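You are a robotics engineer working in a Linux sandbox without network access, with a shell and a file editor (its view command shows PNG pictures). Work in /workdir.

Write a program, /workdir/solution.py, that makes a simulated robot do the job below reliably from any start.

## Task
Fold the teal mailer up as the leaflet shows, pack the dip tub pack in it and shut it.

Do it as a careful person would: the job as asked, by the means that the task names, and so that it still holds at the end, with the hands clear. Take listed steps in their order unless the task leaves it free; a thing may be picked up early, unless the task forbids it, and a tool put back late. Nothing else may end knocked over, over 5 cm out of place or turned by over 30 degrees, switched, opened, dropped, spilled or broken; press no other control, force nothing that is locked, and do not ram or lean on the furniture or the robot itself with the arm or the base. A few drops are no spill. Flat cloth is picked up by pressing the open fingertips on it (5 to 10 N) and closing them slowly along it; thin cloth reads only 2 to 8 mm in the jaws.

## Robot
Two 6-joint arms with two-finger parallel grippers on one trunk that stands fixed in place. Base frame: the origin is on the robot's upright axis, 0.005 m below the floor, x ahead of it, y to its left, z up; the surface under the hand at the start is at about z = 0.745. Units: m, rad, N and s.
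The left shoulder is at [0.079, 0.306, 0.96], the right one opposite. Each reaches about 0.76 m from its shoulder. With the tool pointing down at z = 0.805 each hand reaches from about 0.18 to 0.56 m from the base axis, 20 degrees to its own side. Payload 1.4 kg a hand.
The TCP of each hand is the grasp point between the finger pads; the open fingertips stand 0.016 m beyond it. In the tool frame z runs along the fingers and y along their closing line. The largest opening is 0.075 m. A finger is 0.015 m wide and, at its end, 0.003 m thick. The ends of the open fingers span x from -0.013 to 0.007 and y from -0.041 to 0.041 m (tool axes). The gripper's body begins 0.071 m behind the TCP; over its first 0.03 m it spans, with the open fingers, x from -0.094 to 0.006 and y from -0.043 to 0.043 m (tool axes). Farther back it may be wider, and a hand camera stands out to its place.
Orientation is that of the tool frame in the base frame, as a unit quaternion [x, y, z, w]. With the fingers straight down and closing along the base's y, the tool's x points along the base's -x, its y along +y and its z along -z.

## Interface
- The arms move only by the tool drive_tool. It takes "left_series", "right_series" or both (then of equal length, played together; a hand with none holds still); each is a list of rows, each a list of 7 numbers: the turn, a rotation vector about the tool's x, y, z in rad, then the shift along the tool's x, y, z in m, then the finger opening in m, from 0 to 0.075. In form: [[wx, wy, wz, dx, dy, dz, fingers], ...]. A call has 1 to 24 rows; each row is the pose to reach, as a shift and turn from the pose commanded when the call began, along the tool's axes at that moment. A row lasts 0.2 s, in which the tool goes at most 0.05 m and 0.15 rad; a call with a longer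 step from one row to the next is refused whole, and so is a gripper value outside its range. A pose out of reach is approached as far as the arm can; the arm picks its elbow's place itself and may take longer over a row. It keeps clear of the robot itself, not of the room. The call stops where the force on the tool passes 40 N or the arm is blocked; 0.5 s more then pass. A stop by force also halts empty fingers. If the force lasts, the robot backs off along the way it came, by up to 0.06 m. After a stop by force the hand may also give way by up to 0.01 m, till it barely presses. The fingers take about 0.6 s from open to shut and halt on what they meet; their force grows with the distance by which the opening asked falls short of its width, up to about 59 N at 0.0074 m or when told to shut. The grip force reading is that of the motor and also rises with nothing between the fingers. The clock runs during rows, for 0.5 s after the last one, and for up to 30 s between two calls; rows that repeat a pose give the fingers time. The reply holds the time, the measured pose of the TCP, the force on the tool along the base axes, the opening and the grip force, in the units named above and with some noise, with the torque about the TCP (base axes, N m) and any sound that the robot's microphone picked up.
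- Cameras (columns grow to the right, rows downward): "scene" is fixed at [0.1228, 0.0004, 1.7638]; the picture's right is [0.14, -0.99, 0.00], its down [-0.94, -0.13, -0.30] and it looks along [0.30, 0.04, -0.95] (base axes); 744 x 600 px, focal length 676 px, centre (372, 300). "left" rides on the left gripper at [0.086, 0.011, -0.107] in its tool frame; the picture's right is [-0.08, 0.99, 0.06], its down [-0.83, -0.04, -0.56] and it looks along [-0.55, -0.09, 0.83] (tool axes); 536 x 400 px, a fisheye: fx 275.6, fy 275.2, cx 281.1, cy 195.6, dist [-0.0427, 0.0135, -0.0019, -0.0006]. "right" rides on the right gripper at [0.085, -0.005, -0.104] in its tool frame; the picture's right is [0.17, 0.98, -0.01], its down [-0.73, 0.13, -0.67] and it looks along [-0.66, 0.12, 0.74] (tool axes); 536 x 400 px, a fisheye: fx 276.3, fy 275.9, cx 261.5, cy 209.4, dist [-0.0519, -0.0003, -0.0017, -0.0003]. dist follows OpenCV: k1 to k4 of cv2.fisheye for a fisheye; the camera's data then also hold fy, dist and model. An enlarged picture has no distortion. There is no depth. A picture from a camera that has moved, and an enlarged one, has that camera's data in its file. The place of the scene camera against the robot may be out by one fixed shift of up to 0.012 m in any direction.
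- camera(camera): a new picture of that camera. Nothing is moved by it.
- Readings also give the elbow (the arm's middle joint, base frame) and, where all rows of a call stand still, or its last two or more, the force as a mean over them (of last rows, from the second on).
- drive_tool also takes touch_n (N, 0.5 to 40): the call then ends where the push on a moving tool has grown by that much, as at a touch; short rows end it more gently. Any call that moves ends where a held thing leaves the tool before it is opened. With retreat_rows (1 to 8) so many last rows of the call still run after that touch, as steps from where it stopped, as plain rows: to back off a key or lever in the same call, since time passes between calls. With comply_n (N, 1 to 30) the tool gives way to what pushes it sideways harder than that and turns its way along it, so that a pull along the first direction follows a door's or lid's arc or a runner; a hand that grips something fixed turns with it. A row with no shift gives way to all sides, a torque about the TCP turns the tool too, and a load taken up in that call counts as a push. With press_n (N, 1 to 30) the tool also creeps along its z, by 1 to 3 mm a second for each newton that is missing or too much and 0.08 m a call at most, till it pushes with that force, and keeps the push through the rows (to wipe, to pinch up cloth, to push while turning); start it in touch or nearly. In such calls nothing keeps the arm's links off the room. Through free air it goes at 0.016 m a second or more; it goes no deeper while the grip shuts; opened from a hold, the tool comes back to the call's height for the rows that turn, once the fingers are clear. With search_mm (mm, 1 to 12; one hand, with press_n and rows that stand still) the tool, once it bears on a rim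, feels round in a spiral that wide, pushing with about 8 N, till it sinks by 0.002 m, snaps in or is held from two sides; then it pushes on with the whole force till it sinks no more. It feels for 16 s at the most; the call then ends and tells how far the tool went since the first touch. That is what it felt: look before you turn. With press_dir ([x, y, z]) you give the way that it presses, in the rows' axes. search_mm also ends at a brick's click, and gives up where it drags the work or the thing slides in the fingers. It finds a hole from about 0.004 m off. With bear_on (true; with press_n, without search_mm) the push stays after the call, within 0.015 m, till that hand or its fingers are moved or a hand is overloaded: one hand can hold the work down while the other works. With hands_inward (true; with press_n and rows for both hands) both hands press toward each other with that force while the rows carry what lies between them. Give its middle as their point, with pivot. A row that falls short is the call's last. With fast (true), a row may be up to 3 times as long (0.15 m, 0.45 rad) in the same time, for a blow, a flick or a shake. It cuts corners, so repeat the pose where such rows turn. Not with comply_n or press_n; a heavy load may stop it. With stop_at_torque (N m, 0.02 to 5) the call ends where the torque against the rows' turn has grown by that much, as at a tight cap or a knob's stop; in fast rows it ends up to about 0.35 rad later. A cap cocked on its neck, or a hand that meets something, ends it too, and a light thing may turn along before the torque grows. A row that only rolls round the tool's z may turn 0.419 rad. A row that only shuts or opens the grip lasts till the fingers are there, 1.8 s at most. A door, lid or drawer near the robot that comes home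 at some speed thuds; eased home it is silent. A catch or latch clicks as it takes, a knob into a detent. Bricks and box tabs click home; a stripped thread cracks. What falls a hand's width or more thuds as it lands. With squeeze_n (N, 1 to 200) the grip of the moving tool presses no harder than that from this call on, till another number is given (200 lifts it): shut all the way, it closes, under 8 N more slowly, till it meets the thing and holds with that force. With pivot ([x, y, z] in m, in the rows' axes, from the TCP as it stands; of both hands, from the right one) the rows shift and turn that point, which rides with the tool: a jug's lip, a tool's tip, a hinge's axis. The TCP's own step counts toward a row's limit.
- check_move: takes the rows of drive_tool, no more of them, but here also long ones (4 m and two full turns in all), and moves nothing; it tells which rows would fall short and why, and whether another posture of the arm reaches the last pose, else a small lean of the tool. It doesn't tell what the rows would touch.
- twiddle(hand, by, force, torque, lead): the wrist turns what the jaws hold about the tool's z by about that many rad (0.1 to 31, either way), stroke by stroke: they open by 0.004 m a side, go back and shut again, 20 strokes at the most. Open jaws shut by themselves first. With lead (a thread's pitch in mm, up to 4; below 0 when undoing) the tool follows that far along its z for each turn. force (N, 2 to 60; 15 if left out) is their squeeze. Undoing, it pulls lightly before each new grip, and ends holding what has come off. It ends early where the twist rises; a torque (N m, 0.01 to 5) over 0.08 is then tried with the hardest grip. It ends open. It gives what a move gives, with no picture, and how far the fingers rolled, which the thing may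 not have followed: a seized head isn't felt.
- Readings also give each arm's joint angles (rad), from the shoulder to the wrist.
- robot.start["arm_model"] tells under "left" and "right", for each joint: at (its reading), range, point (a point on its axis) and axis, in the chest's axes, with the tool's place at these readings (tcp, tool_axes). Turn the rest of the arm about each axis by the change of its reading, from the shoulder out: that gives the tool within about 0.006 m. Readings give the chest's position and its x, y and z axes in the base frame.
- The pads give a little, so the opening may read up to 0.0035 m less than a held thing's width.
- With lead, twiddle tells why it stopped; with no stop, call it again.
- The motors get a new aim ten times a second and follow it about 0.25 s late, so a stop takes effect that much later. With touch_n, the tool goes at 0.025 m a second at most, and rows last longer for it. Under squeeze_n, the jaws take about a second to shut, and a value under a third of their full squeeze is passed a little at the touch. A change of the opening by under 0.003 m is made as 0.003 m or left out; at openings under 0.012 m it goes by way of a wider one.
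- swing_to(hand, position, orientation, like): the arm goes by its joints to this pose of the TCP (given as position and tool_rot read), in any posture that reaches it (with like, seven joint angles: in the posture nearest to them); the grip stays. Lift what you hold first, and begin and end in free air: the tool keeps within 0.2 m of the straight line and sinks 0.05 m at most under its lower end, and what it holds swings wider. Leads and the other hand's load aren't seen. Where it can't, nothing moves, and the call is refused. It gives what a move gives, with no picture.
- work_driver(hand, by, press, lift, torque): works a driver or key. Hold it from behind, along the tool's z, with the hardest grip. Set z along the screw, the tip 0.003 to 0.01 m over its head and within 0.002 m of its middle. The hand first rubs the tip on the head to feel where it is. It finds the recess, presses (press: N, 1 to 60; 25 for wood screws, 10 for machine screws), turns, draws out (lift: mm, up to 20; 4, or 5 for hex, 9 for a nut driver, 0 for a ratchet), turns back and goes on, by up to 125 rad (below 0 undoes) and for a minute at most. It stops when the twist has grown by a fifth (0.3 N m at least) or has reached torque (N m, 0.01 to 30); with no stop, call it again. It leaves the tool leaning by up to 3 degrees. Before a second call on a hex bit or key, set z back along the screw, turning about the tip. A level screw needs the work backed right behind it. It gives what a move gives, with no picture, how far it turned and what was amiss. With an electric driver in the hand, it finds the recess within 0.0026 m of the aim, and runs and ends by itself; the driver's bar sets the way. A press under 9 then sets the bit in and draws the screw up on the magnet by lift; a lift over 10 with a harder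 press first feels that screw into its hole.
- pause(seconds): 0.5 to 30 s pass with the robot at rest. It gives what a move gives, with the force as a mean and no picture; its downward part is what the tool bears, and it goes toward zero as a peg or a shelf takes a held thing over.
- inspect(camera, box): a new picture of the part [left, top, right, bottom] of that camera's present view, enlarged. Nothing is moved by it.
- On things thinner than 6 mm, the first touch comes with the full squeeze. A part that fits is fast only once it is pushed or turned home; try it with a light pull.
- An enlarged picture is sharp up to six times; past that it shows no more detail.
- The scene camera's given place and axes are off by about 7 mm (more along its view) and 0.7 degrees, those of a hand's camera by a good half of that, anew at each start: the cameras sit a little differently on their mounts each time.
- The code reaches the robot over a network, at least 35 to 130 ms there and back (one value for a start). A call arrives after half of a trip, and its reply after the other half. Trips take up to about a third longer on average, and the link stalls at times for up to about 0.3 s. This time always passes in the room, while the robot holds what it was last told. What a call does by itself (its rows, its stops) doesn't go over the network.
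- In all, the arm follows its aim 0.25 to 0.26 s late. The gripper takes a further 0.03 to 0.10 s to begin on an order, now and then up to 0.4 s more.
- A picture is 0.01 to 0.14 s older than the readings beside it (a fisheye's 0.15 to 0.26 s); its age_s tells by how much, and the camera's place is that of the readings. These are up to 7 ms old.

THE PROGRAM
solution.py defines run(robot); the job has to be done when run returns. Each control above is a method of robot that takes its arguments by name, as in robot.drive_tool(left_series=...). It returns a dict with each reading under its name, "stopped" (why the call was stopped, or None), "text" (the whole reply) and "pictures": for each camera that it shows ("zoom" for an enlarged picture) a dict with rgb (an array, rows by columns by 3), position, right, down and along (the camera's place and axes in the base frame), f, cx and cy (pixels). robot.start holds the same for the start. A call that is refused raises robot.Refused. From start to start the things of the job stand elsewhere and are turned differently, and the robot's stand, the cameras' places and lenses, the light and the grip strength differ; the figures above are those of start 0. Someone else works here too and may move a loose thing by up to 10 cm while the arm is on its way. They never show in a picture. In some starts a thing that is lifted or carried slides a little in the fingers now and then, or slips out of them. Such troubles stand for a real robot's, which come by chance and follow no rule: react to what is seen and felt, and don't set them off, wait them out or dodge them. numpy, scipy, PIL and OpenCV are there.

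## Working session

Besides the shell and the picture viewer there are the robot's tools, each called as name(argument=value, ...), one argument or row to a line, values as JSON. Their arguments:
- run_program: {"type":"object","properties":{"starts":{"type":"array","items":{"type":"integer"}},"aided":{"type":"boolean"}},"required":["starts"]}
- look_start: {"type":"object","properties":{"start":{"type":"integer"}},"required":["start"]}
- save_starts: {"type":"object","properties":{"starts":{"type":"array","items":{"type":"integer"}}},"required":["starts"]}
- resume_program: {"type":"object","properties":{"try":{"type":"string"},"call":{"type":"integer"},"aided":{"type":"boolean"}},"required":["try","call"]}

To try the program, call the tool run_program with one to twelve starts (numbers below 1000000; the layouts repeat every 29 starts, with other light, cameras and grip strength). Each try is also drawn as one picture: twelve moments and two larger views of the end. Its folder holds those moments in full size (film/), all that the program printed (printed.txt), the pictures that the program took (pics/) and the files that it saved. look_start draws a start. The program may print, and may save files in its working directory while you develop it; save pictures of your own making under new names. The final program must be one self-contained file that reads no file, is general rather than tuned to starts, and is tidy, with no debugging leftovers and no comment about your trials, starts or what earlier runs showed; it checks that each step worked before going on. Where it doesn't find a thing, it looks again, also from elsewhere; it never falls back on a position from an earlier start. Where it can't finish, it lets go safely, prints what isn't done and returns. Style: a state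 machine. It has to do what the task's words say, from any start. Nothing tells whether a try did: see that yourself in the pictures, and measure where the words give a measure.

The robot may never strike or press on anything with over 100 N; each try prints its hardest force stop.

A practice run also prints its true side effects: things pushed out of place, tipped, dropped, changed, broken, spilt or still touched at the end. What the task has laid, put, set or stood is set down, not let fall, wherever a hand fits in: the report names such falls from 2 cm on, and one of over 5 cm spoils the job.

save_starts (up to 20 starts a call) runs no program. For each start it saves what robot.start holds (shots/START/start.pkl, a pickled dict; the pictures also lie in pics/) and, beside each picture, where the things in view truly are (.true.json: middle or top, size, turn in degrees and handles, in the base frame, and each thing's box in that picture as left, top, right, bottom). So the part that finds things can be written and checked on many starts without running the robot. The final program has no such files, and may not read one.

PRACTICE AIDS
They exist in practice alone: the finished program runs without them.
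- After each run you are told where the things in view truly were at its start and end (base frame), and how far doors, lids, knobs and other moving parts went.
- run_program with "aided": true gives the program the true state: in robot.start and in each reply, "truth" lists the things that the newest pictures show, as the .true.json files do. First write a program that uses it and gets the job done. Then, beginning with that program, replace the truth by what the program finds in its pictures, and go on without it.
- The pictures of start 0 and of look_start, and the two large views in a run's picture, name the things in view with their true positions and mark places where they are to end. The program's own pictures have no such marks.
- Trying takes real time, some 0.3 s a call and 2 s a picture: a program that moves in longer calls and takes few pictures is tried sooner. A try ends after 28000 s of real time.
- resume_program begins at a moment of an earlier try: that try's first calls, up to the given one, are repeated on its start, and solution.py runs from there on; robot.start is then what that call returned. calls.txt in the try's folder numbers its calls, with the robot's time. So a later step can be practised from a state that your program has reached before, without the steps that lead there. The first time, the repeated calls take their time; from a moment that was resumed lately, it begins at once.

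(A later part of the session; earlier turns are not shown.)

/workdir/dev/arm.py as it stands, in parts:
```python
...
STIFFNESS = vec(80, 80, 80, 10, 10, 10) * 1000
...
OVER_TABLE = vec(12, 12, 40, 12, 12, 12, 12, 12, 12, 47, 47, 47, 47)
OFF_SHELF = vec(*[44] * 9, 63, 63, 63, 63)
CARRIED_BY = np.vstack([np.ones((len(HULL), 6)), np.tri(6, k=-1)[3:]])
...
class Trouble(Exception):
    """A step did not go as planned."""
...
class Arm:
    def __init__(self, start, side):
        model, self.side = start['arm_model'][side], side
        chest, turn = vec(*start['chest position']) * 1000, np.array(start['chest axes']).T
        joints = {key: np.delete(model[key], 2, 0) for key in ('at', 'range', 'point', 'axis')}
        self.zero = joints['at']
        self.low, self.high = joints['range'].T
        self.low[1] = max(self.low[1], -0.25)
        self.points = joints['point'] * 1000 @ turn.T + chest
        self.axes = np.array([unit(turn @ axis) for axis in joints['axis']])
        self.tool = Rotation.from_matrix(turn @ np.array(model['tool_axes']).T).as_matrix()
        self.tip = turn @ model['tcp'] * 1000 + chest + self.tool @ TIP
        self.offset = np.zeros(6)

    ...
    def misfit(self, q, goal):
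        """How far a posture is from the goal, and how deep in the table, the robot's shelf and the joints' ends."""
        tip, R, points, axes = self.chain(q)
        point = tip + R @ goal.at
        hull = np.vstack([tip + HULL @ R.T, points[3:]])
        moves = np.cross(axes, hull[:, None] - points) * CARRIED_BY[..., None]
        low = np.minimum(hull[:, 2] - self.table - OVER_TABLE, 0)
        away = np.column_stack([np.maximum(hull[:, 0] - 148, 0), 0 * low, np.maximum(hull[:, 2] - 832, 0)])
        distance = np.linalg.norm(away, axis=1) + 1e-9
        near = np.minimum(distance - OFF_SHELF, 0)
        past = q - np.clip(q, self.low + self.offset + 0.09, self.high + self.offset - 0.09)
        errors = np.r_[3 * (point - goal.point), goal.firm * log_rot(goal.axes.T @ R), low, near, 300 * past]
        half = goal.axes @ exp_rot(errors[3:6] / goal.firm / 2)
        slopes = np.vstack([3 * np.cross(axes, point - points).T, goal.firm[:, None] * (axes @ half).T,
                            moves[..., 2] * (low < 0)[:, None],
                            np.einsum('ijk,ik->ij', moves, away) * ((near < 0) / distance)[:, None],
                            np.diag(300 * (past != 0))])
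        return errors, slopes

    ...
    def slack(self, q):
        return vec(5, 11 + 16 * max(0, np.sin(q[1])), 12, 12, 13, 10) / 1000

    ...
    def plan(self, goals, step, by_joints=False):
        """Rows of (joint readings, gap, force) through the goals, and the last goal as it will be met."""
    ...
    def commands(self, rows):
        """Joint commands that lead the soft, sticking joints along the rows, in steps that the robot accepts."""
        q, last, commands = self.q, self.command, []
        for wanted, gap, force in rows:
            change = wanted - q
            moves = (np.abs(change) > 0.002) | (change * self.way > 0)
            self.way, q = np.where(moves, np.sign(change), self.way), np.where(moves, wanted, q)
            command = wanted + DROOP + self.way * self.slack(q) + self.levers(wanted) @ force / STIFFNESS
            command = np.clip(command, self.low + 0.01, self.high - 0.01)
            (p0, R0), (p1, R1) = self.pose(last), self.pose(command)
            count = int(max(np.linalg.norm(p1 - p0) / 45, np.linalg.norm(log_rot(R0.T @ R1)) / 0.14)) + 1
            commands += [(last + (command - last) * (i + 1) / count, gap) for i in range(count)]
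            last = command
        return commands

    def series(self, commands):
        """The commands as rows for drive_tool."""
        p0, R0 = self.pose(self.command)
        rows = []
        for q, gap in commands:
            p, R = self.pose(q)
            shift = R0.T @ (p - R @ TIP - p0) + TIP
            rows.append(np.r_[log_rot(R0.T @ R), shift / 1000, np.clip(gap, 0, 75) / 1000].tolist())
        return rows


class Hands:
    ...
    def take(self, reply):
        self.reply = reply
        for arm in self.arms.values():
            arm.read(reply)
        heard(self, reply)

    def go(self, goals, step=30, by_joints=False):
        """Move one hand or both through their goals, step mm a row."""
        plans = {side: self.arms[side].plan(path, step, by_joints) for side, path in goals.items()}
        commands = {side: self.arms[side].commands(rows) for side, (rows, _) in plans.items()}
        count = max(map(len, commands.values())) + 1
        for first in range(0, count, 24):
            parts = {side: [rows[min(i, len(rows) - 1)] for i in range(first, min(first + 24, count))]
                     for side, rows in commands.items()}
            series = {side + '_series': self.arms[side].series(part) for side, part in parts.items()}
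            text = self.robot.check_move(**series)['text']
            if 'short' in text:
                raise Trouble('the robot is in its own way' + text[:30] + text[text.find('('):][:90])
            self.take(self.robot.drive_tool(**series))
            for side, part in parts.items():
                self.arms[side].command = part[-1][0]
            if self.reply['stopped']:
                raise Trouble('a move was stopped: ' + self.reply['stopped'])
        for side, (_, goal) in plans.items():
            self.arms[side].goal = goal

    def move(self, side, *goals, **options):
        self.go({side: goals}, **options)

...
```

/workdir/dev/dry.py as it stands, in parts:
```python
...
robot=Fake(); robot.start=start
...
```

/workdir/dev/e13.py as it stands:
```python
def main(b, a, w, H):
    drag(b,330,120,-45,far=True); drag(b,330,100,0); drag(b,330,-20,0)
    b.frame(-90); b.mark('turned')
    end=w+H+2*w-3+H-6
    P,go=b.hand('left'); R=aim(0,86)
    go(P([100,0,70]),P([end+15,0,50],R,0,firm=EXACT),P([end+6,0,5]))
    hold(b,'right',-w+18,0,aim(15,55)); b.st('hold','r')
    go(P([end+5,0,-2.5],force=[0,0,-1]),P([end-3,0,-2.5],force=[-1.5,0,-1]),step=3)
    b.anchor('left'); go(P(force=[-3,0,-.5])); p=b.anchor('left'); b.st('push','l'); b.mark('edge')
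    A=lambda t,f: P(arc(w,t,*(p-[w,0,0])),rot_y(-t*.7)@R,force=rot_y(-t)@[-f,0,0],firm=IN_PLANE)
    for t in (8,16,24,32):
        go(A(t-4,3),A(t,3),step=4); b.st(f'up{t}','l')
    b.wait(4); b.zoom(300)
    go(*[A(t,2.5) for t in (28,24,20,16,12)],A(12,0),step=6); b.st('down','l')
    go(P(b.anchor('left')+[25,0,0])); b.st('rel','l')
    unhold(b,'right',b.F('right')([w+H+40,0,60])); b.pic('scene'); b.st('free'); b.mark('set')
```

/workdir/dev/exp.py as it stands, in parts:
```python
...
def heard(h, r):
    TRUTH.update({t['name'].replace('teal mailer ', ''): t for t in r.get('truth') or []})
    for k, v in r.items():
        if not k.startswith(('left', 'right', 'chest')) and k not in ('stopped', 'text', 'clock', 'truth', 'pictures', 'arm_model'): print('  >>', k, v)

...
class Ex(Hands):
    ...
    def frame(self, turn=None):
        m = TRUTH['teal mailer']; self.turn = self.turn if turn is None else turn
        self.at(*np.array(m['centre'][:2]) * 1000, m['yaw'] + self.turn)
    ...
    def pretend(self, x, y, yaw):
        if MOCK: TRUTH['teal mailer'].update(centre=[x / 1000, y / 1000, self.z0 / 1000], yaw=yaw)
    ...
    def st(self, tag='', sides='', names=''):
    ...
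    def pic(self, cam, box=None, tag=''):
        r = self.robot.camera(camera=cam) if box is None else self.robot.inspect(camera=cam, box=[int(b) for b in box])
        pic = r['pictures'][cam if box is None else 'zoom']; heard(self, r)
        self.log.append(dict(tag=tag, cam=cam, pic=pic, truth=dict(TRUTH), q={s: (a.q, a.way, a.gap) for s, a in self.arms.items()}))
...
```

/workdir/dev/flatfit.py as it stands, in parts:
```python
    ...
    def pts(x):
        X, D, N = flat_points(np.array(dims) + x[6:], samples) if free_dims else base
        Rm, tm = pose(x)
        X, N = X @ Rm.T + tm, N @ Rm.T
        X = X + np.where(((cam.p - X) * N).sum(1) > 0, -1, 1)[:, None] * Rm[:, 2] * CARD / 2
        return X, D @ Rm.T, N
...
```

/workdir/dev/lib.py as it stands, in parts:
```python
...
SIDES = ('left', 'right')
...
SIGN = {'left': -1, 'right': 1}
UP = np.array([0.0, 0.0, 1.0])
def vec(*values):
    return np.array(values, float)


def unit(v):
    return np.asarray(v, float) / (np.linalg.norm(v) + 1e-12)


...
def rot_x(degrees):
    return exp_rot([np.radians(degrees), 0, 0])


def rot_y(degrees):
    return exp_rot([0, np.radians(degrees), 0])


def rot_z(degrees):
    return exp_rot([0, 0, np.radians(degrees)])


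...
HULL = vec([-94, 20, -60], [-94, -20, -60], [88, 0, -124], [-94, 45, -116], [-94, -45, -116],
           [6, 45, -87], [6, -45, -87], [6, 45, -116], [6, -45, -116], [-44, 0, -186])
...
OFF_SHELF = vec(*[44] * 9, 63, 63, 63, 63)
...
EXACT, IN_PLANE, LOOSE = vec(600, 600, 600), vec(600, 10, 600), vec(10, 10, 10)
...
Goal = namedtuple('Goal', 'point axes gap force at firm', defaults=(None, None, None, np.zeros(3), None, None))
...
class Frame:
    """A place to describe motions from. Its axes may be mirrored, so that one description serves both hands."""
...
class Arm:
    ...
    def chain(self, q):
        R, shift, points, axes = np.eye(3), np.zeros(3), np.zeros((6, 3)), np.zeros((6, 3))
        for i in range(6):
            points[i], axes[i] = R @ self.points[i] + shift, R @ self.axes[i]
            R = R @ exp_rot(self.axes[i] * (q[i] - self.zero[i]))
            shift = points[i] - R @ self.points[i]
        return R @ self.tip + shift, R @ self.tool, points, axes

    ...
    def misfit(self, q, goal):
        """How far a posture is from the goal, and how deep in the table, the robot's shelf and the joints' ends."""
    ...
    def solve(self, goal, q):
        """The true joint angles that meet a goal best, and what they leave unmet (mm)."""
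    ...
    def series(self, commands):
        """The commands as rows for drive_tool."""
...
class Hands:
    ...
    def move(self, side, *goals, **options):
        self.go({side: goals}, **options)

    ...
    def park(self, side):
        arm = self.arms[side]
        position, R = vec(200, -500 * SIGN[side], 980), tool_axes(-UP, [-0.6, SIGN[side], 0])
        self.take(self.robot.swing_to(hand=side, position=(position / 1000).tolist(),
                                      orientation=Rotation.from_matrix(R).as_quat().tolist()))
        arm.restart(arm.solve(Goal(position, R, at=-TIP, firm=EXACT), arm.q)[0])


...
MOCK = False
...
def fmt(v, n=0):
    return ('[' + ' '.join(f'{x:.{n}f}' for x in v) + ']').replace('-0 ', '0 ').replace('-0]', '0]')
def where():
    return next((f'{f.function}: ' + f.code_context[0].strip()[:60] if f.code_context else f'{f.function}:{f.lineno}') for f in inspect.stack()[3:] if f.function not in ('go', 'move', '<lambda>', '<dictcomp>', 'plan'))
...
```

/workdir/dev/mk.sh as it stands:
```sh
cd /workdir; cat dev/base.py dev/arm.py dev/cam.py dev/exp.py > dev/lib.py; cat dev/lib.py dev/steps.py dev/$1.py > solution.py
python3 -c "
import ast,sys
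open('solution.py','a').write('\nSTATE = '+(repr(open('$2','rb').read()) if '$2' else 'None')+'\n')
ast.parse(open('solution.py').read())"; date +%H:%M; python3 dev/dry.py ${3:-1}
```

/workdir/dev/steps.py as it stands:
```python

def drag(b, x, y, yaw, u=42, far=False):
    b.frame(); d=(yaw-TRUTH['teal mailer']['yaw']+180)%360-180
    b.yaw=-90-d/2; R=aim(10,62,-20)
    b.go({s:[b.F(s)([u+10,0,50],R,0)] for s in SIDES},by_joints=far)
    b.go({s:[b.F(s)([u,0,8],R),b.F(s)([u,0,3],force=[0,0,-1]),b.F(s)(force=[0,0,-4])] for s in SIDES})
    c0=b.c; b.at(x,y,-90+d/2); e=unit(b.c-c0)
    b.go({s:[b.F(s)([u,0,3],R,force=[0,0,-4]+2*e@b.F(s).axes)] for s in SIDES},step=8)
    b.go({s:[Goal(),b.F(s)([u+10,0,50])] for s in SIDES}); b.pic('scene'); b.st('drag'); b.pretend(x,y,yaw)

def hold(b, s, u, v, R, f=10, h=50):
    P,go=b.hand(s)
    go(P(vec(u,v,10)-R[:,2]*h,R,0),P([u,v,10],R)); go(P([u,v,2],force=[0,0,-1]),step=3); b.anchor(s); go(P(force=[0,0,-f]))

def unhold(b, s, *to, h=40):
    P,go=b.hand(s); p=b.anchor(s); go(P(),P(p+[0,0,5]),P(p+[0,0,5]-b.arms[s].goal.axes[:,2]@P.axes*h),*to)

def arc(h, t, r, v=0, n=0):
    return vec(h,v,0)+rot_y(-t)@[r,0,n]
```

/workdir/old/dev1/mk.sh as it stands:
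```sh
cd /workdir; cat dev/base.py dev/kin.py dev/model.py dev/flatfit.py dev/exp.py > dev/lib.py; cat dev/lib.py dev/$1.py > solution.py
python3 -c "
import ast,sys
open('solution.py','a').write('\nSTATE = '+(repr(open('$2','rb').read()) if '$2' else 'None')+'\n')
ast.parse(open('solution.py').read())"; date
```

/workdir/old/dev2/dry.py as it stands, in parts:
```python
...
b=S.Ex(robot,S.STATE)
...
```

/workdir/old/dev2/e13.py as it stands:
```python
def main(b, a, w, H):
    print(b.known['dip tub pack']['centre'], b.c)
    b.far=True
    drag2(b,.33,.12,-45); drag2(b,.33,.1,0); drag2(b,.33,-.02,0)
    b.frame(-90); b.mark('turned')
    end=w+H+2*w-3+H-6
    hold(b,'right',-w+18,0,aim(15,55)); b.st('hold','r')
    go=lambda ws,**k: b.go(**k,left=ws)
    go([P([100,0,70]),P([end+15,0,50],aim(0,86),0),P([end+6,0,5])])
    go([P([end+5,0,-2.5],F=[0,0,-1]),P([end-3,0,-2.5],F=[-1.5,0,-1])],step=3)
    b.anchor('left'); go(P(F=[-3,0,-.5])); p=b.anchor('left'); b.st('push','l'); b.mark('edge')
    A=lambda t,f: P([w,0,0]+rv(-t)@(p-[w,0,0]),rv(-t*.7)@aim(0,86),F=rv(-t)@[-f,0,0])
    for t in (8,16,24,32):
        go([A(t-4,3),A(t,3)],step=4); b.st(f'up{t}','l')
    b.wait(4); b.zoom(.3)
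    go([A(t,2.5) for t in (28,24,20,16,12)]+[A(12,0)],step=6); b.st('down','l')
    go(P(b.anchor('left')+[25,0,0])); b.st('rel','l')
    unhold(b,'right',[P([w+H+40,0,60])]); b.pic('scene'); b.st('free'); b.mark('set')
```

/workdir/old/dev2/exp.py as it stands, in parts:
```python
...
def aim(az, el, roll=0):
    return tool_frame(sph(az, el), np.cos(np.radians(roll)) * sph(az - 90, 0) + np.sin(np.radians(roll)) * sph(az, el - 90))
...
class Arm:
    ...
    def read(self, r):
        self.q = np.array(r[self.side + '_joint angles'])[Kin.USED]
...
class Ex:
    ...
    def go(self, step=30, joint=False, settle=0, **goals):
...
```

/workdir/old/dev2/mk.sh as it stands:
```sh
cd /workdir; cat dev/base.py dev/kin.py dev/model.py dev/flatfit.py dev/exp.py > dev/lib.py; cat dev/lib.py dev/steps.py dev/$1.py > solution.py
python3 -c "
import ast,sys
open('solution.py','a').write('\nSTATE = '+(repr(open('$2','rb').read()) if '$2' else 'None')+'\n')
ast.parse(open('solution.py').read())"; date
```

run_program(
  starts=[1],
  aided=true,
)

```text
start 1: the program ran to its end; ended at 33 s after 25 calls; force stops 0; side effects: tub mailer is still touched; picture: runs/037_start1/film.png
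truly, at the start (base frame, m): teal mailer middle [0.304, 0.076, 0.737], turned -93.0 degrees; dip tub pack middle [0.604, -0.197, 0.756], turned 151.0 degrees; teal mailer inside top [0.308, 0.076, 0.738], turned -93.0 degrees; teal mailer left outer wall middle [0.311, 0.199, 0.737], turned to -0.0 degrees (shut 90.0, open 0.0); teal mailer left front ear middle [0.234, 0.195, 0.737], turned to -0.0 degrees (shut 90.0, open 0.0); teal mailer left wall top middle [0.313, 0.229, 0.737], turned to 0.0 degrees (shut 90.0, open 0.0); teal mailer left back ear middle [0.387, 0.187, 0.737], turned to 0.0 degrees (shut 90.0, open 0.0); teal mailer left inner wall middle [0.314, 0.259, 0.737], turned to 0.0 degrees (shut 90.0, open 0.0); teal mailer front wall middle [0.227, 0.08, 0.737], turned to -0.0 degrees (shut 90.0, open 0.0); teal mailer back wall middle [0.382, 0.072, 0.737], turned to -0.0 degrees (shut 90.0, open 0.0); teal mailer left lid wing middle [0.465, 0.171, 0.737], turned to 0.0 degrees (shut 90.0, open 0.0); teal mailer lid middle [0.459, 0.068, 0.737], turned to -0.0 degrees (shut 90.0, open 0.0); teal mailer right outer wall middle [0.298, -0.047, 0.737], turned to -0.0 degrees (shut 90.0, open 0.0); teal mailer right front ear middle [0.221, -0.035, 0.737], turned to -0.0 degrees (shut 90.0, open 0.0); teal mailer right back ear middle [0.375, -0.043, 0.737], turned to 0.0 degrees (shut 90.0, open 0.0); teal mailer right wall top middle [0.296, -0.077, 0.737], turned to 0.0 degrees (shut 90.0, open 0.0)
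truly, at the end (base frame, m): teal mailer middle [0.356, 0.103, 0.737], turned -80.0 degrees; dip tub pack middle [0.604, -0.197, 0.756], turned 151.0 degrees; teal mailer inside top [0.36, 0.103, 0.738], turned -80.0 degrees; teal mailer front wall middle [0.279, 0.089, 0.737], turned to 0.1 degrees (shut 90.0, open 0.0); teal mailer back wall middle [0.433, 0.116, 0.737], turned to -0.0 degrees (shut 90.0, open 0.0); teal mailer right front ear middle [0.301, -0.024, 0.737], turned to 0.0 degrees (shut 90.0, open 0.0); teal mailer left back ear middle [0.411, 0.229, 0.737], turned to 0.0 degrees (shut 90.0, open 0.0); teal mailer left outer wall middle [0.334, 0.224, 0.737], turned to 0.1 degrees (shut 90.0, open 0.0); teal mailer right outer wall middle [0.378, -0.019, 0.737], turned to 0.0 degrees (shut 90.0, open 0.0); teal mailer left wall top middle [0.329, 0.254, 0.737], turned to -0.0 degrees (shut 90.0, open 0.0); teal mailer right wall top middle [0.383, -0.049, 0.737], turned to -0.0 degrees (shut 90.0, open 0.0); teal mailer lid middle [0.508, 0.13, 0.737], turned to -0.0 degrees (shut 90.0, open 0.0); teal mailer left front ear middle [0.26, 0.202, 0.737], turned to 0.0 degrees (shut 90.0, open 0.0); teal mailer left lid wing middle [0.49, 0.232, 0.737], turned to 0.0 degrees (shut 90.0, open 0.0); teal mailer right back ear middle [0.452, 0.003, 0.737], turned to 0.0 degrees (shut 90.0, open 0.0); teal mailer left inner wall middle [0.324, 0.283, 0.737], turned to -0.0 degrees (shut 90.0, open 0.0)
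truly, parts that move: teal mailer left outer wall turns from 90 (shut) to 0 (open) degrees: -0 at the start, -0 to 0.1 on the way, 0.1 at the end; teal mailer left front ear turns from 90 (shut) to 0 (open) degrees: -0 at the start, -0 to -0 on the way, 0 at the end; teal mailer left wall top turns from 90 (shut) to 0 (open) degrees: 0 at the start, 0 to 0 on the way, -0 at the end; teal mailer left back ear turns from 90 (shut) to 0 (open) degrees: 0 at the start, 0 to 0 on the way, 0 at the end; teal mailer left inner wall turns from 90 (shut) to 0 (open) degrees: 0 at the start, 0 to 0 on the way, -0 at the end; teal mailer front wall turns from 90 (shut) to 0 (open) degrees: -0 at the start, -0 to 0.1 on the way, 0.1 at the end; teal mailer back wall turns from 90 (shut) to 0 (open) degrees: -0 at the start, -0 to -0 on the way, -0 at the end; teal mailer left lid wing turns from 90 (shut) to 0 (open) degrees: 0 at the start, 0 to 0 on the way, 0 at the end
  >> taken 
drag m[6 -5 0]-85 
  >> taken 
drag m[16 19 0]-80 
ERR Trouble("the robot is in its own wayleft hand would fall short: ro(row 19: the arm would meet the robot's body; short by 0.01 m and 0.07 rad; no clear postu") drag b.go({s:[b.F(s)([u,0,3],R,force=[0,0,-4]+2*e@b.F(s).axes)] for s in SIDES},step=8)
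err l[89 136 4] e[5 -3 1] F[-1 -1 -5] r[-67 51 5] e[2 -4 2] F[-1 6 -11] m[-78 99 0]-80
```

```bash
cd /workdir && python3 - <<'E'
s=open('dev/steps.py').read()
i=s.index('def hold')
s='''
def drag(b, x, y, yaw, pts, far=False, f=3):
    b.frame(0); c0,y0=b.c,b.yaw; d=(yaw-y0+180)%360-180
    def G(s,t,z,press=0,pull=0):
        at=lambda t: c0+(vec(x,y,c0[2])-c0)*t+rot_z(y0+d*t)@[*pts[s],z]
        F=Frame(at(t),rot_z(-90+d*(t-.5))@np.diag([SIGN[s],1,1]))
        return F([0,0,0],aim(15,70),0,force=pull*unit(at(t+.01)-at(t))@F.axes-press*UP)
    b.go({s:[G(s,0,50)] for s in SIDES},by_joints=far)
    b.go({s:[G(s,0,8),G(s,0,3,1),G(s,0,3,f)] for s in SIDES})
    b.go({s:[G(s,t,3,f,f*.5) for t in (0,.25,.5,.75,1)] for s in SIDES},step=8); b.st('dragged','lr')
    b.go({s:[Goal(),G(s,1,50)] for s in SIDES}); b.pic('scene'); b.at(x,y,yaw); b.st('drag'); b.pretend(x,y,yaw)

'''+s[i:]
open('dev/steps.py','w').write(s)
s=open('dev/e13.py').read()
s=s.replace("drag(b,330,120,-45,far=True); drag(b,330,100,0); drag(b,330,-20,0)","drag(b,330,80,-45,{'left':(-a-30,0),'right':(a+30,0)},far=True); drag(b,330,-20,0,{'left':(0,w+H+50),'right':(0,-w-30)})")
open('dev/e13.py','w').write(s)
E
sed -i "s/'pictures', 'arm_model'))/'pictures', 'arm_model', 'taken'))/; s/'pictures', 'arm_model'):/'pictures', 'arm_model', 'taken'):/" dev/exp.py; sh dev/mk.sh e13
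```

```text
07:48
  dev l [-5 8 -4] [0.2 0.3 2.7 0.0 1.3 1.0] drag: b.go({s:[G(s,t,3,f,f*.5) for t in (0,.25,.5,.75,1)] for s in
dry ok
```

run_program(
  starts=[1],
  aided=true,
)

```text
start 1: the program ran to its end; ended at 12 s after 7 calls; force stops 0; side effects: tub mailer right side is still touched; tub mailer left side is still touched; picture: runs/038_start1/film.png
truly, at the start (base frame, m): teal mailer middle [0.304, 0.076, 0.737], turned -93.0 degrees; dip tub pack middle [0.604, -0.197, 0.756], turned 151.0 degrees; teal mailer inside top [0.308, 0.076, 0.738], turned -93.0 degrees; teal mailer left outer wall middle [0.311, 0.199, 0.737], turned to -0.0 degrees (shut 90.0, open 0.0); teal mailer left front ear middle [0.234, 0.195, 0.737], turned to -0.0 degrees (shut 90.0, open 0.0); teal mailer left wall top middle [0.313, 0.229, 0.737], turned to 0.0 degrees (shut 90.0, open 0.0); teal mailer left back ear middle [0.387, 0.187, 0.737], turned to 0.0 degrees (shut 90.0, open 0.0); teal mailer left inner wall middle [0.314, 0.259, 0.737], turned to 0.0 degrees (shut 90.0, open 0.0); teal mailer front wall middle [0.227, 0.08, 0.737], turned to -0.0 degrees (shut 90.0, open 0.0); teal mailer back wall middle [0.382, 0.072, 0.737], turned to -0.0 degrees (shut 90.0, open 0.0); teal mailer left lid wing middle [0.465, 0.171, 0.737], turned to 0.0 degrees (shut 90.0, open 0.0); teal mailer lid middle [0.459, 0.068, 0.737], turned to -0.0 degrees (shut 90.0, open 0.0); teal mailer right outer wall middle [0.298, -0.047, 0.737], turned to -0.0 degrees (shut 90.0, open 0.0); teal mailer right front ear middle [0.221, -0.035, 0.737], turned to -0.0 degrees (shut 90.0, open 0.0); teal mailer right back ear middle [0.375, -0.043, 0.737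], turned to 0.0 degrees (shut 90.0, open 0.0); teal mailer right wall top middle [0.296, -0.077, 0.737], turned to 0.0 degrees (shut 90.0, open 0.0)
truly, at the end (base frame, m): teal mailer middle [0.305, 0.078, 0.737], turned -93.0 degrees; dip tub pack middle [0.604, -0.197, 0.756], turned 151.0 degrees; teal mailer inside top [0.309, 0.077, 0.738], turned -93.0 degrees; teal mailer left outer wall middle [0.312, 0.201, 0.737], turned to -0.0 degrees (shut 90.0, open 0.0); teal mailer right outer wall middle [0.299, -0.045, 0.737], turned to -0.0 degrees (shut 90.0, open 0.0); teal mailer right wall top middle [0.297, -0.076, 0.737], turned to 0.1 degrees (shut 90.0, open 0.0); teal mailer left wall top middle [0.313, 0.231, 0.737], turned to 0.0 degrees (shut 90.0, open 0.0); teal mailer right inner wall middle [0.296, -0.106, 0.737], turned to -0.0 degrees (shut 90.0, open 0.0); teal mailer left inner wall middle [0.315, 0.261, 0.737], turned to -0.0 degrees (shut 90.0, open 0.0); teal mailer right front ear middle [0.222, -0.033, 0.737], turned to 0.0 degrees (shut 90.0, open 0.0); teal mailer left front ear middle [0.235, 0.196, 0.737], turned to 0.0 degrees (shut 90.0, open 0.0); teal mailer left back ear middle [0.388, 0.188, 0.737], turned to 0.0 degrees (shut 90.0, open 0.0); teal mailer right back ear middle [0.376, -0.041, 0.737], turned to 0.0 degrees (shut 90.0, open 0.0); teal mailer front wall middle [0.228, 0.082, 0.737], turned to 0.0 degrees (shut 90.0, open 0.0); teal mailer back wall middle [0.383, 0.073, 0.737], turned to 0.0 degrees (shut 90.0, open 0.0); teal mailer left lid wing middle [0.465, 0.173, 0.737], turned to 0.0 degrees (shut 90.0, open 0.0)
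truly, parts that move: teal mailer left outer wall turns from 90 (shut) to 0 (open) degrees: -0 at the start, -0 to -0 on the way, -0 at the end; teal mailer left front ear turns from 90 (shut) to 0 (open) degrees: -0 at the start, -0 to -0 on the way, 0 at the end; teal mailer left wall top turns from 90 (shut) to 0 (open) degrees: 0 at the start, 0 to 0 on the way, 0 at the end; teal mailer left back ear turns from 90 (shut) to 0 (open) degrees: 0 at the start, 0 to 0 on the way, 0 at the end; teal mailer left inner wall turns from 90 (shut) to 0 (open) degrees: 0 at the start, 0 to 0 on the way, -0 at the end; teal mailer front wall turns from 90 (shut) to 0 (open) degrees: -0 at the start, -0 to -0 on the way, 0 at the end; teal mailer back wall turns from 90 (shut) to 0 (open) degrees: -0 at the start, -0 to -0 on the way, 0 at the end; teal mailer left lid wing turns from 90 (shut) to 0 (open) degrees: 0 at the start, 0 to 0 on the way, 0 at the end
ERR Trouble("the robot is in its own wayleft hand would fall short: ro(row 10: the arm would meet the robot's body; short by 0.006 m and 0.07 rad; another postu") drag b.go({s:[G(s,t,3,f,f*.5) for t in (0,.25,.5,.75,1)] for s in SIDES},step=8); b.st('dragged
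err l[126 -5 2] e[0 -5 -1] F[0 1 0] r[131 -7 1] e[5 -7 -2] F[-3 2 -7] m[-2 1 0]-93
```

```bash
cd /workdir && cat > dev/e14.py <<'E'
def main(b, a, w, H):
    rng=np.random.default_rng(1); out=[]
    for s in SIDES: b.park(s)
    for s in SIDES:
        arm=b.arms[s]; F=Frame([0,0,0],rot_z(-90)@np.diag([SIGN[s],1,1]))
        b.move(s,F([200,380,880],aim(10,70),0),by_joints=True)
        keep=OFF_SHELF.copy(); OFF_SHELF[:]=0; lo=arm.low[1]; arm.low[1]=-1
        n=0
        while n<(3 if MOCK else 220):
            R=aim(rng.uniform(-20,130),rng.uniform(30,120),rng.uniform(-60,60))
            u,z=rng.uniform(-50,330),rng.choice([740,740,780,830]); q=arm.command; qs=[]
            for x in np.r_[430,np.arange(410,180,-10)]:
                q,e=arm.solve(F([u,x,z],R,firm=EXACT),q)
                if e>1: break
                qs.append(q)
            if len(qs)<8: continue
            n+=1
            if not MOCK: out.append((s,np.array(qs),b.robot.check_move(**{s+'_series':arm.series([(q,0) for q in qs])})['text']))
        OFF_SHELF[:]=keep; arm.low[1]=lo
        b.park(s)
    b.log=out
E
sh dev/mk.sh e14
```

```text
07:49
dry ok
```

run_program(
  starts=[1],
  aided=true,
)

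```text
start 1: the program ran to its end; ended at 53 s after 448 calls; force stops 0; side effects: none; picture: runs/039_start1/film.png
truly, at the start (base frame, m): teal mailer middle [0.304, 0.076, 0.737], turned -93.0 degrees; dip tub pack middle [0.604, -0.197, 0.756], turned 151.0 degrees; teal mailer inside top [0.308, 0.076, 0.738], turned -93.0 degrees; teal mailer left outer wall middle [0.311, 0.199, 0.737], turned to -0.0 degrees (shut 90.0, open 0.0); teal mailer left front ear middle [0.234, 0.195, 0.737], turned to -0.0 degrees (shut 90.0, open 0.0); teal mailer left wall top middle [0.313, 0.229, 0.737], turned to 0.0 degrees (shut 90.0, open 0.0); teal mailer left back ear middle [0.387, 0.187, 0.737], turned to 0.0 degrees (shut 90.0, open 0.0); teal mailer left inner wall middle [0.314, 0.259, 0.737], turned to 0.0 degrees (shut 90.0, open 0.0); teal mailer front wall middle [0.227, 0.08, 0.737], turned to -0.0 degrees (shut 90.0, open 0.0); teal mailer back wall middle [0.382, 0.072, 0.737], turned to -0.0 degrees (shut 90.0, open 0.0); teal mailer left lid wing middle [0.465, 0.171, 0.737], turned to 0.0 degrees (shut 90.0, open 0.0); teal mailer lid middle [0.459, 0.068, 0.737], turned to -0.0 degrees (shut 90.0, open 0.0); teal mailer right outer wall middle [0.298, -0.047, 0.737], turned to -0.0 degrees (shut 90.0, open 0.0); teal mailer right front ear middle [0.221, -0.035, 0.737], turned to -0.0 degrees (shut 90.0, open 0.0); teal mailer right back ear middle [0.375, -0.043, 0.737], turned to 0.0 degrees (shut 90.0, open 0.0); teal mailer right wall top middle [0.296, -0.077, 0.737], turned to 0.0 degrees (shut 90.0, open 0.0)
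truly, at the end (base frame, m): teal mailer middle [0.304, 0.076, 0.737], turned -93.0 degrees; dip tub pack middle [0.604, -0.197, 0.756], turned 151.0 degrees; teal mailer inside top [0.308, 0.076, 0.738], turned -93.0 degrees; teal mailer left inner wall middle [0.314, 0.259, 0.737], turned to 0.0 degrees (shut 90.0, open 0.0); teal mailer left wall top middle [0.313, 0.229, 0.737], turned to 0.0 degrees (shut 90.0, open 0.0); teal mailer left front ear middle [0.234, 0.195, 0.737], turned to -0.0 degrees (shut 90.0, open 0.0); teal mailer left outer wall middle [0.311, 0.199, 0.737], turned to -0.0 degrees (shut 90.0, open 0.0); teal mailer left back ear middle [0.387, 0.187, 0.737], turned to 0.0 degrees (shut 90.0, open 0.0)
truly, parts that move: teal mailer left outer wall turns from 90 (shut) to 0 (open) degrees: -0 at the start, -0 to -0 on the way, -0 at the end; teal mailer left front ear turns from 90 (shut) to 0 (open) degrees: -0 at the start, -0 to -0 on the way, -0 at the end; teal mailer left wall top turns from 90 (shut) to 0 (open) degrees: 0 at the start, 0 to 0 on the way, 0 at the end; teal mailer left back ear turns from 90 (shut) to 0 (open) degrees: 0 at the start, 0 to 0 on the way, 0 at the end; teal mailer left inner wall turns from 90 (shut) to 0 (open) degrees: 0 at the start, 0 to 0 on the way, 0 at the end; teal mailer front wall turns from 90 (shut) to 0 (open) degrees: -0 at the start, -0 to -0 on the way, -0 at the end; teal mailer back wall turns from 90 (shut) to 0 (open) degrees: -0 at the start, -0 to -0 on the way, -0 at the end; teal mailer left lid wing turns from 90 (shut) to 0 (open) degrees: 0 at the start, 0 to 0 on the way, 0 at the end
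```

```bash
cd /workdir && cat > dev/t8.py <<'E'
from lib import *
import re,collections
D=pickle.load(open('/workdir/runs/039_start1/log.pkl','rb'))
st=pickle.load(open('/workdir/shots/1/start.pkl','rb')); A={s:Arm(st,s) for s in SIDES}
C=collections.Counter(); good=[]; bad=[]
for s,qs,t in D:
    m=re.search(r'\(row (\d+): ([^;)]*)',t)
    k=int(m.group(1))-1 if m else len(qs)
    C[(s,m.group(2) if m else t[:30],k==0)]+=1
    good+=[(s,q) for q in qs[max(0,k-2):k]]
    if m and k>0: bad.append((s,qs[k]))
if __name__=='__main__':
    print(C)
    def show(s,q):
        tip,R,pts,_=A[s].chain(q); h=np.vstack([tip+HULL@R.T,pts[3:]])
        d=np.hypot(np.maximum(h[:,0]-148,0),np.maximum(h[:,2]-832,0))-OFF_SHELF
        return d.min(),d.argmin(),h[d.argmin()],h[2]
    print(np.histogram([show(*x)[0] for x in bad],[-99,-30,-20,-10,0,10,20,30,50,200]))
    print(np.histogram([show(*x)[0] for x in good],[-99,-30,-20,-10,0,10,20,30,50,200]))
    for x in sorted(bad,key=lambda x:-show(*x)[0])[:60:3]:
        d,i,p,c=show(*x); print(x[0][0],round(d),i,fmt(p),fmt(c),fmt(x[1],1))
E
cd dev; python3 t8.py
```

```text
Counter({('right', "the arm would meet the robot's body", False): 113, ('left', "the arm would meet the robot's body", False): 111, ('left', 'every row is in reach', False): 109, ('right', 'every row is in reach', False): 107})
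(array([34, 54, 84, 35,  6,  2,  2,  6,  1]), array([-99, -30, -20, -10,   0,  10,  20,  30,  50, 200]))
(array([ 30,  71, 154, 209, 168,  65,  37,  92,  54]), array([-99, -30, -20, -10,   0,  10,  20,  30,  50, 200]))
r 56 5 [195 -213 921] [131 -287 944] [0.2 -0.2 2.5 0.7 1.4 -0.1]
r 48 5 [199 -261 908] [126 -306 962] [0.1 -0.0 2.5 0.8 1.7 -0.0]
l 41 6 [203 252 897] [136 294 960] [0.2 0.0 2.4 0.8 1.9 0.1]
l 11 2 [108 245 887] [108 245 887] [0.3 -0.6 2.9 0.2 1.3 0.2]
r 7 6 [115 -163 883] [71 -76 908] [1.1 -0.5 2.8 0.5 2.0 1.8]
r 3 2 [188 -119 857] [188 -119 857] [0.7 -0.3 2.8 0.3 2.4 1.8]
l -1 5 [141 282 875] [115 228 956] [-0.4 -0.2 2.9 0.5 0.9 0.5]
r -2 2 [190 5 832] [190 5 832] [0.9 0.3 2.5 -0.0 2.2 1.7]
l -4 2 [175 267 863] [175 267 863] [-0.4 0.3 2.7 0.1 1.2 0.5]
r -5 2 [177 -200 858] [177 -200 858] [-0.2 0.4 2.9 -0.5 1.1 0.9]
r -5 2 [187 -118 826] [187 -118 826] [0.3 0.6 2.9 -1.2 1.4 1.3]
r -6 2 [163 -125 867] [163 -125 867] [0.5 0.4 2.5 -0.2 1.0 0.7]
r -8 2 [184 -290 826] [184 -290 826] [-0.5 0.4 2.7 -0.3 0.9 0.3]
r -8 2 [168 -104 861] [168 -104 861] [0.5 0.3 2.5 0.2 1.5 1.1]
l -8 2 [181 66 846] [181 66 846] [0.6 0.2 2.7 0.1 1.8 1.7]
l -9 2 [170 7 859] [170 7 859] [0.8 0.4 2.4 0.3 1.6 1.6]
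l -10 2 [163 132 863] [163 132 863] [0.5 0.1 2.6 -0.0 1.6 0.8]
r -10 2 [182 -351 816] [182 -351 816] [-0.7 0.8 2.3 0.2 0.6 -0.1]
r -11 2 [176 -34 850] [176 -34 850] [0.6 0.6 2.6 -0.6 1.3 1.4]
l -11 2 [181 31 834] [181 31 834] [0.7 0.4 2.4 -0.2 1.6 1.2]
```

```bash
cd /workdir && python3 - <<'E'
s=open('dev/arm.py').read()
old=s[s.index("        away = np.column_stack"):s.index("        past = q")]
new="""        aimed = hull + (moves[0] * 0 + np.cross(axes, tip - points)) @ goal.force / STIFFNESS @ moves - self.offset @ moves
        away = np.vstack([np.maximum(aimed - SHELF_EDGE, 0) * [1, 0, 1], aimed[:len(HULL)] - self.points[1]])
        distance = np.linalg.norm(away, axis=1) + 1e-9
        near = np.minimum(distance - OFF_BODY - self.caution, 0)
""".replace("(moves[0] * 0 + np.cross(axes, tip - points)) @ goal.force / STIFFNESS @ moves - self.offset @ moves","(np.cross(axes, tip - points) @ goal.force / STIFFNESS - self.offset) @ moves")
s=s.replace(old,new)
s=s.replace("np.einsum('ijk,ik->ij', moves, away)","np.einsum('ijk,ik->ij', np.vstack([moves, moves[:len(HULL)]]), away)\n                            ")
s=s.replace("OFF_SHELF = vec(*[44] * 9, 63, 63, 63, 63)","SHELF_EDGE = vec(148, 0, 832)\nOFF_BODY = vec(*[49] * 9, *[66] * 4, *[80] * 10)")
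s=s.replace("self.offset = np.zeros(6)","self.offset, self.caution = np.zeros(6), 0")
s=s.replace("""        q, last, commands = self.q, self.command, []
""","""        q, last, way, commands = self.q, self.command, self.way, []
""").replace("(change * self.way > 0)","(change * way > 0)").replace("self.way, q = np.where(moves, np.sign(change), self.way)","way, q = np.where(moves, np.sign(change), way)").replace("DROOP + self.way * self.slack(q)","DROOP + way * self.slack(q)").replace("(i + 1) / count, gap) for","(i + 1) / count, gap, way) for").replace("for q, gap in commands","for q, gap, _ in commands")
old=s[s.index("    def go(self"):s.index("    def move(self")]
new='''    def series(self, commands, numbers):
        return {side + '_series': self.arms[side].series([rows[min(i, len(rows) - 1)] for i in numbers])
                for side, rows in commands.items()}

    def go(self, goals, step=30, by_joints=False):
        """Move one hand or both through their goals, step mm a row."""
        for caution in (0, 8, 16, 28):
            for side in goals:
                self.arms[side].caution = caution
            plans = {side: self.arms[side].plan(path, step, by_joints) for side, path in goals.items()}
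            commands = {side: self.arms[side].commands(rows) for side, (rows, _) in plans.items()}
            count = max(map(len, commands.values())) + 1
            samples = np.linspace(0, count - 1, min(count, 24)).round().astype(int)
            text = self.robot.check_move(**self.series(commands, samples))['text']
            if 'short' not in text:
                break
            print('  CHECK', caution, text[:6] + text[text.find('('):][:80])
        else:
            raise Trouble('the robot is in its own way')
        for first in range(0, count, 24):
            numbers = range(first, min(first + 24, count))
            self.take(self.robot.drive_tool(**self.series(commands, numbers)))
            for side, rows in commands.items():
                self.arms[side].command, _, self.arms[side].way = rows[min(numbers[-1], len(rows) - 1)]
            if self.reply['stopped']:
                raise Trouble('a move was stopped: ' + self.reply['stopped'])
        for side, (_, goal) in plans.items():
            self.arms[side].goal = goal

'''
s=s.replace(old,new)
open('dev/arm.py','w').write(s)
E
sh dev/mk.sh e13
```

```text
07:51
  dev l [-5 10 -4] [0.2 0.4 2.5 0.2 1.3 0.7] drag: b.go({s:[G(s,t,3,f,f*.5) for t in (0,.25,.5,.75,1)] for s in
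dry ok
```

run_program(
  starts=[1],
  aided=true,
)

```text
start 1: the program ran to its end; ended at 69 s after 49 calls; force stops 0; side effects: none; picture: runs/040_start1/film.png
truly, at the start (base frame, m): teal mailer middle [0.304, 0.076, 0.737], turned -93.0 degrees; dip tub pack middle [0.604, -0.197, 0.756], turned 151.0 degrees; teal mailer inside top [0.308, 0.076, 0.738], turned -93.0 degrees; teal mailer left outer wall middle [0.311, 0.199, 0.737], turned to -0.0 degrees (shut 90.0, open 0.0); teal mailer left front ear middle [0.234, 0.195, 0.737], turned to -0.0 degrees (shut 90.0, open 0.0); teal mailer left wall top middle [0.313, 0.229, 0.737], turned to 0.0 degrees (shut 90.0, open 0.0); teal mailer left back ear middle [0.387, 0.187, 0.737], turned to 0.0 degrees (shut 90.0, open 0.0); teal mailer left inner wall middle [0.314, 0.259, 0.737], turned to 0.0 degrees (shut 90.0, open 0.0); teal mailer front wall middle [0.227, 0.08, 0.737], turned to -0.0 degrees (shut 90.0, open 0.0); teal mailer back wall middle [0.382, 0.072, 0.737], turned to -0.0 degrees (shut 90.0, open 0.0); teal mailer left lid wing middle [0.465, 0.171, 0.737], turned to 0.0 degrees (shut 90.0, open 0.0); teal mailer lid middle [0.459, 0.068, 0.737], turned to -0.0 degrees (shut 90.0, open 0.0); teal mailer right outer wall middle [0.298, -0.047, 0.737], turned to -0.0 degrees (shut 90.0, open 0.0); teal mailer right front ear middle [0.221, -0.035, 0.737], turned to -0.0 degrees (shut 90.0, open 0.0); teal mailer right back ear middle [0.375, -0.043, 0.737], turned to 0.0 degrees (shut 90.0, open 0.0); teal mailer right wall top middle [0.296, -0.077, 0.737], turned to 0.0 degrees (shut 90.0, open 0.0)
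truly, at the end (base frame, m): teal mailer middle [0.327, 0.016, 0.737], turned -27.0 degrees; dip tub pack middle [0.604, -0.197, 0.756], turned 151.0 degrees; teal mailer inside top [0.328, 0.019, 0.738], turned -27.0 degrees; teal mailer tuck flap middle [0.431, 0.218, 0.737], turned to 1.0 degrees (shut 90.0, open 0.0); teal mailer front wall middle [0.291, -0.054, 0.737], turned to 0.1 degrees (shut 90.0, open 0.0); teal mailer lid middle [0.398, 0.153, 0.737], turned to -0.7 degrees (shut 90.0, open 0.0); teal mailer left front ear middle [0.189, 0.0, 0.737], turned to 0.0 degrees (shut 90.0, open 0.0); teal mailer right lid wing middle [0.49, 0.105, 0.737], turned to 0.0 degrees (shut 90.0, open 0.0); teal mailer right front ear middle [0.394, -0.106, 0.737], turned to 0.0 degrees (shut 90.0, open 0.0); teal mailer left lid wing middle [0.306, 0.201, 0.737], turned to 0.0 degrees (shut 90.0, open 0.0); teal mailer back wall middle [0.363, 0.085, 0.737], turned to 0.4 degrees (shut 90.0, open 0.0); teal mailer left outer wall middle [0.217, 0.072, 0.737], turned to 0.0 degrees (shut 90.0, open 0.0); teal mailer right outer wall middle [0.436, -0.041, 0.737], turned to 0.0 degrees (shut 90.0, open 0.0); teal mailer right back ear middle [0.464, 0.031, 0.737], turned to 0.0 degrees (shut 90.0, open 0.0); teal mailer left back ear middle [0.26, 0.137, 0.737], turned to 0.0 degrees (shut 90.0, open 0.0); teal mailer left wall top middle [0.19, 0.086, 0.737], turned to 0.0 degrees (shut 90.0, open 0.0)
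truly, parts that move: teal mailer left outer wall turns from 90 (shut) to 0 (open) degrees: -0 at the start, -0 to -0 on the way, 0 at the end; teal mailer left front ear turns from 90 (shut) to 0 (open) degrees: -0 at the start, -0 to -0 on the way, 0 at the end; teal mailer left wall top turns from 90 (shut) to 0 (open) degrees: 0 at the start, 0 to 0 on the way, 0 at the end; teal mailer left back ear turns from 90 (shut) to 0 (open) degrees: 0 at the start, 0 to 0 on the way, 0 at the end; teal mailer left inner wall turns from 90 (shut) to 0 (open) degrees: 0 at the start, 0 to 0 on the way, -0 at the end; teal mailer front wall turns from 90 (shut) to 0 (open) degrees: -0 at the start, -0 to 0.1 on the way, 0.1 at the end; teal mailer back wall turns from 90 (shut) to 0 (open) degrees: -0 at the start, -0 to 8.8 on the way, 0.4 at the end; teal mailer left lid wing turns from 90 (shut) to 0 (open) degrees: 0 at the start, 0 to 0 on the way, 0 at the end
dragged l[90 -72 3] e[1 -4 0] F[-1 0 -3] r[75 123 2] e[-4 3 -1] F[0 1 -2] m[-17 28 0]-60 
drag m[-6 10 0]-60 
dragged l[44 14 2] e[4 -5 -1] F[-1 -1 -5] r[167 -95 1] e[2 4 -2] F[1 -1 -3] m[64 -46 0]-28 
drag m[-5 32 0]-28 
MARK turned 20 t=31
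hold r[-32 -2 1] e[3 -2 -4] F[0 0 -9] m[-4 0 0]-27 
push l[255 0 0] e[0 0 0] F[-3 0 0] m[-4 0 0]-27 
MARK edge 32 t=46
up8 l[253 -1 27] e[1 0 -2] F[-3 0 1] m[-4 0 0]-27 B=4 lid=4 
up16 l[248 -1 54] e[1 0 -2] F[-3 0 1] m[-4 0 0]-27 B=9 lid=8 flap=2 
up24 l[223 -4 77] e[-14 -4 -6] F[0 0 1] m[-4 0 0]-27 B=0 lid=-1 
up32 l[209 -3 99] e[-15 -3 -9] F[0 0 1] m[-4 0 0]-27 
  >> 2.01 times; it has an f, cx and cy of its own 
down l[246 0 41] e[-5 0 -2] F[1 0 2] m[-4 0 0]-27 
rel l[271 -2 42] e[0 -1 1] F[0 0 1] m[-4 0 0]-27 
free m[-4 0 0]-27 
MARK set 49 t=69
```

```bash
cd /workdir
cat > dev/reach.py <<'E'
import sys; sys.path.insert(0,'/workdir/dev')
from lib import *
ST=pickle.load(open('/workdir/shots/0/start.pkl','rb')); ARMS={s:Arm(ST,s) for s in SIDES}
for _a in ARMS.values(): _a.table=738.5
def run_len(s,x0,y0,yaw,poses,firm=EXACT,seeds=([.6,.8,1.7,.2,1.57,0],),show=False):
    F=Frame([x0,y0,740],rot_z(yaw)@np.diag([SIGN[s],1,1])); best=0
    for q in seeds:
        q=np.array(q,float); n=0
        for tip,R in poses:
            g=F(tip,R,firm=firm); q,e=ARMS[s].solve(g,q)
            if show: print(fmt(q,2),round(e),np.argmax(abs(ARMS[s].misfit(q,g)[0])))
            if e>4: break
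            n+=1
        best=max(best,n)
    return best
E
cat > dev/t7.py <<'E'
from reach import *
a,w,H=96,51,54
def rockpose(be,lam,vt,rt=42):
    sg=np.interp(be,[0,20,80,140],[35,33,0,-10]); Q=rot_x(-be)
    return vec(0,w,0)+Q@(vec(a,vt-w,0)+rot_y(-sg)@[rt,0,0]), Q@rot_y(-sg)@aim(lam,0,180)
B=range(0,150,10)
for lam in (20,30):
  print('lam',lam)
  for yaw in (-90,-105,-120):
    print(yaw,' | '.join(f'{x0}: '+' '.join(str(10*run_len('right',x0,y0,yaw,[rockpose(t,lam,-20) for t in B],seeds=[[.6,.8,1.7,.2,1.57,-1.5]])-10) for y0 in (100,150,200,250,300)) for x0 in (300,340,380,420)))
print('twist')
T=range(35,150,10)
for yaw in (-120,-105,-90,-75,-60):
    print(yaw,' | '.join(f'{x0}: '+' '.join(str(10*run_len('left',x0,y0,yaw,[(rot_y(-t)@[72,-30,0],rot_y(-t)@aim(0,0)) for t in T])+25) for y0 in (100,150,200,250,300)) for x0 in (300,340,380,420)))
E
cd dev; time python3 t7.py
```

```text
lam 20
-90 300: -10 -10 -10 -10 -10 | 340: -10 -10 -10 -10 -10 | 380: -10 -10 70 70 70 | 420: -10 -10 -10 70 70
-105 300: -10 -10 -10 -10 -10 | 340: -10 -10 -10 -10 -10 | 380: -10 -10 -10 -10 -10 | 420: 70 70 70 70 70
-120 300: -10 -10 -10 -10 -10 | 340: -10 -10 -10 -10 -10 | 380: -10 -10 -10 -10 -10 | 420: -10 -10 -10 -10 -10
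lam 30
-90 300: -10 -10 -10 -10 -10 | 340: -10 -10 -10 -10 -10 | 380: -10 140 140 130 120 | 420: -10 -10 120 120 110
-105 300: -10 -10 -10 -10 -10 | 340: -10 -10 -10 -10 -10 | 380: -10 -10 -10 -10 -10 | 420: -10 -10 -10 140 140
-120 300: -10 -10 -10 -10 -10 | 340: -10 -10 -10 -10 -10 | 380: -10 -10 -10 -10 -10 | 420: -10 -10 -10 -10 -10
twist
-120 300: 125 125 125 125 25 | 340: 135 135 135 25 25 | 380: 135 25 25 25 25 | 420: 25 25 25 25 25
-105 300: 125 135 135 135 135 | 340: 125 135 135 135 25 | 380: 125 135 145 145 25 | 420: 125 135 145 25 25
-90 300: 25 25 25 25 25 | 340: 115 125 135 145 145 | 380: 115 125 135 135 145 | 420: 105 115 125 135 145
-75 300: 25 25 25 25 25 | 340: 25 25 25 25 25 | 380: 105 115 125 125 135 | 420: 105 115 115 125 125
-60 300: 25 25 25 25 25 | 340: 25 25 25 25 25 | 380: 105 115 115 115 125 | 420: 105 105 115 115 115
real	0m2.729s
user	0m2.737s
sys	0m0.064s
```

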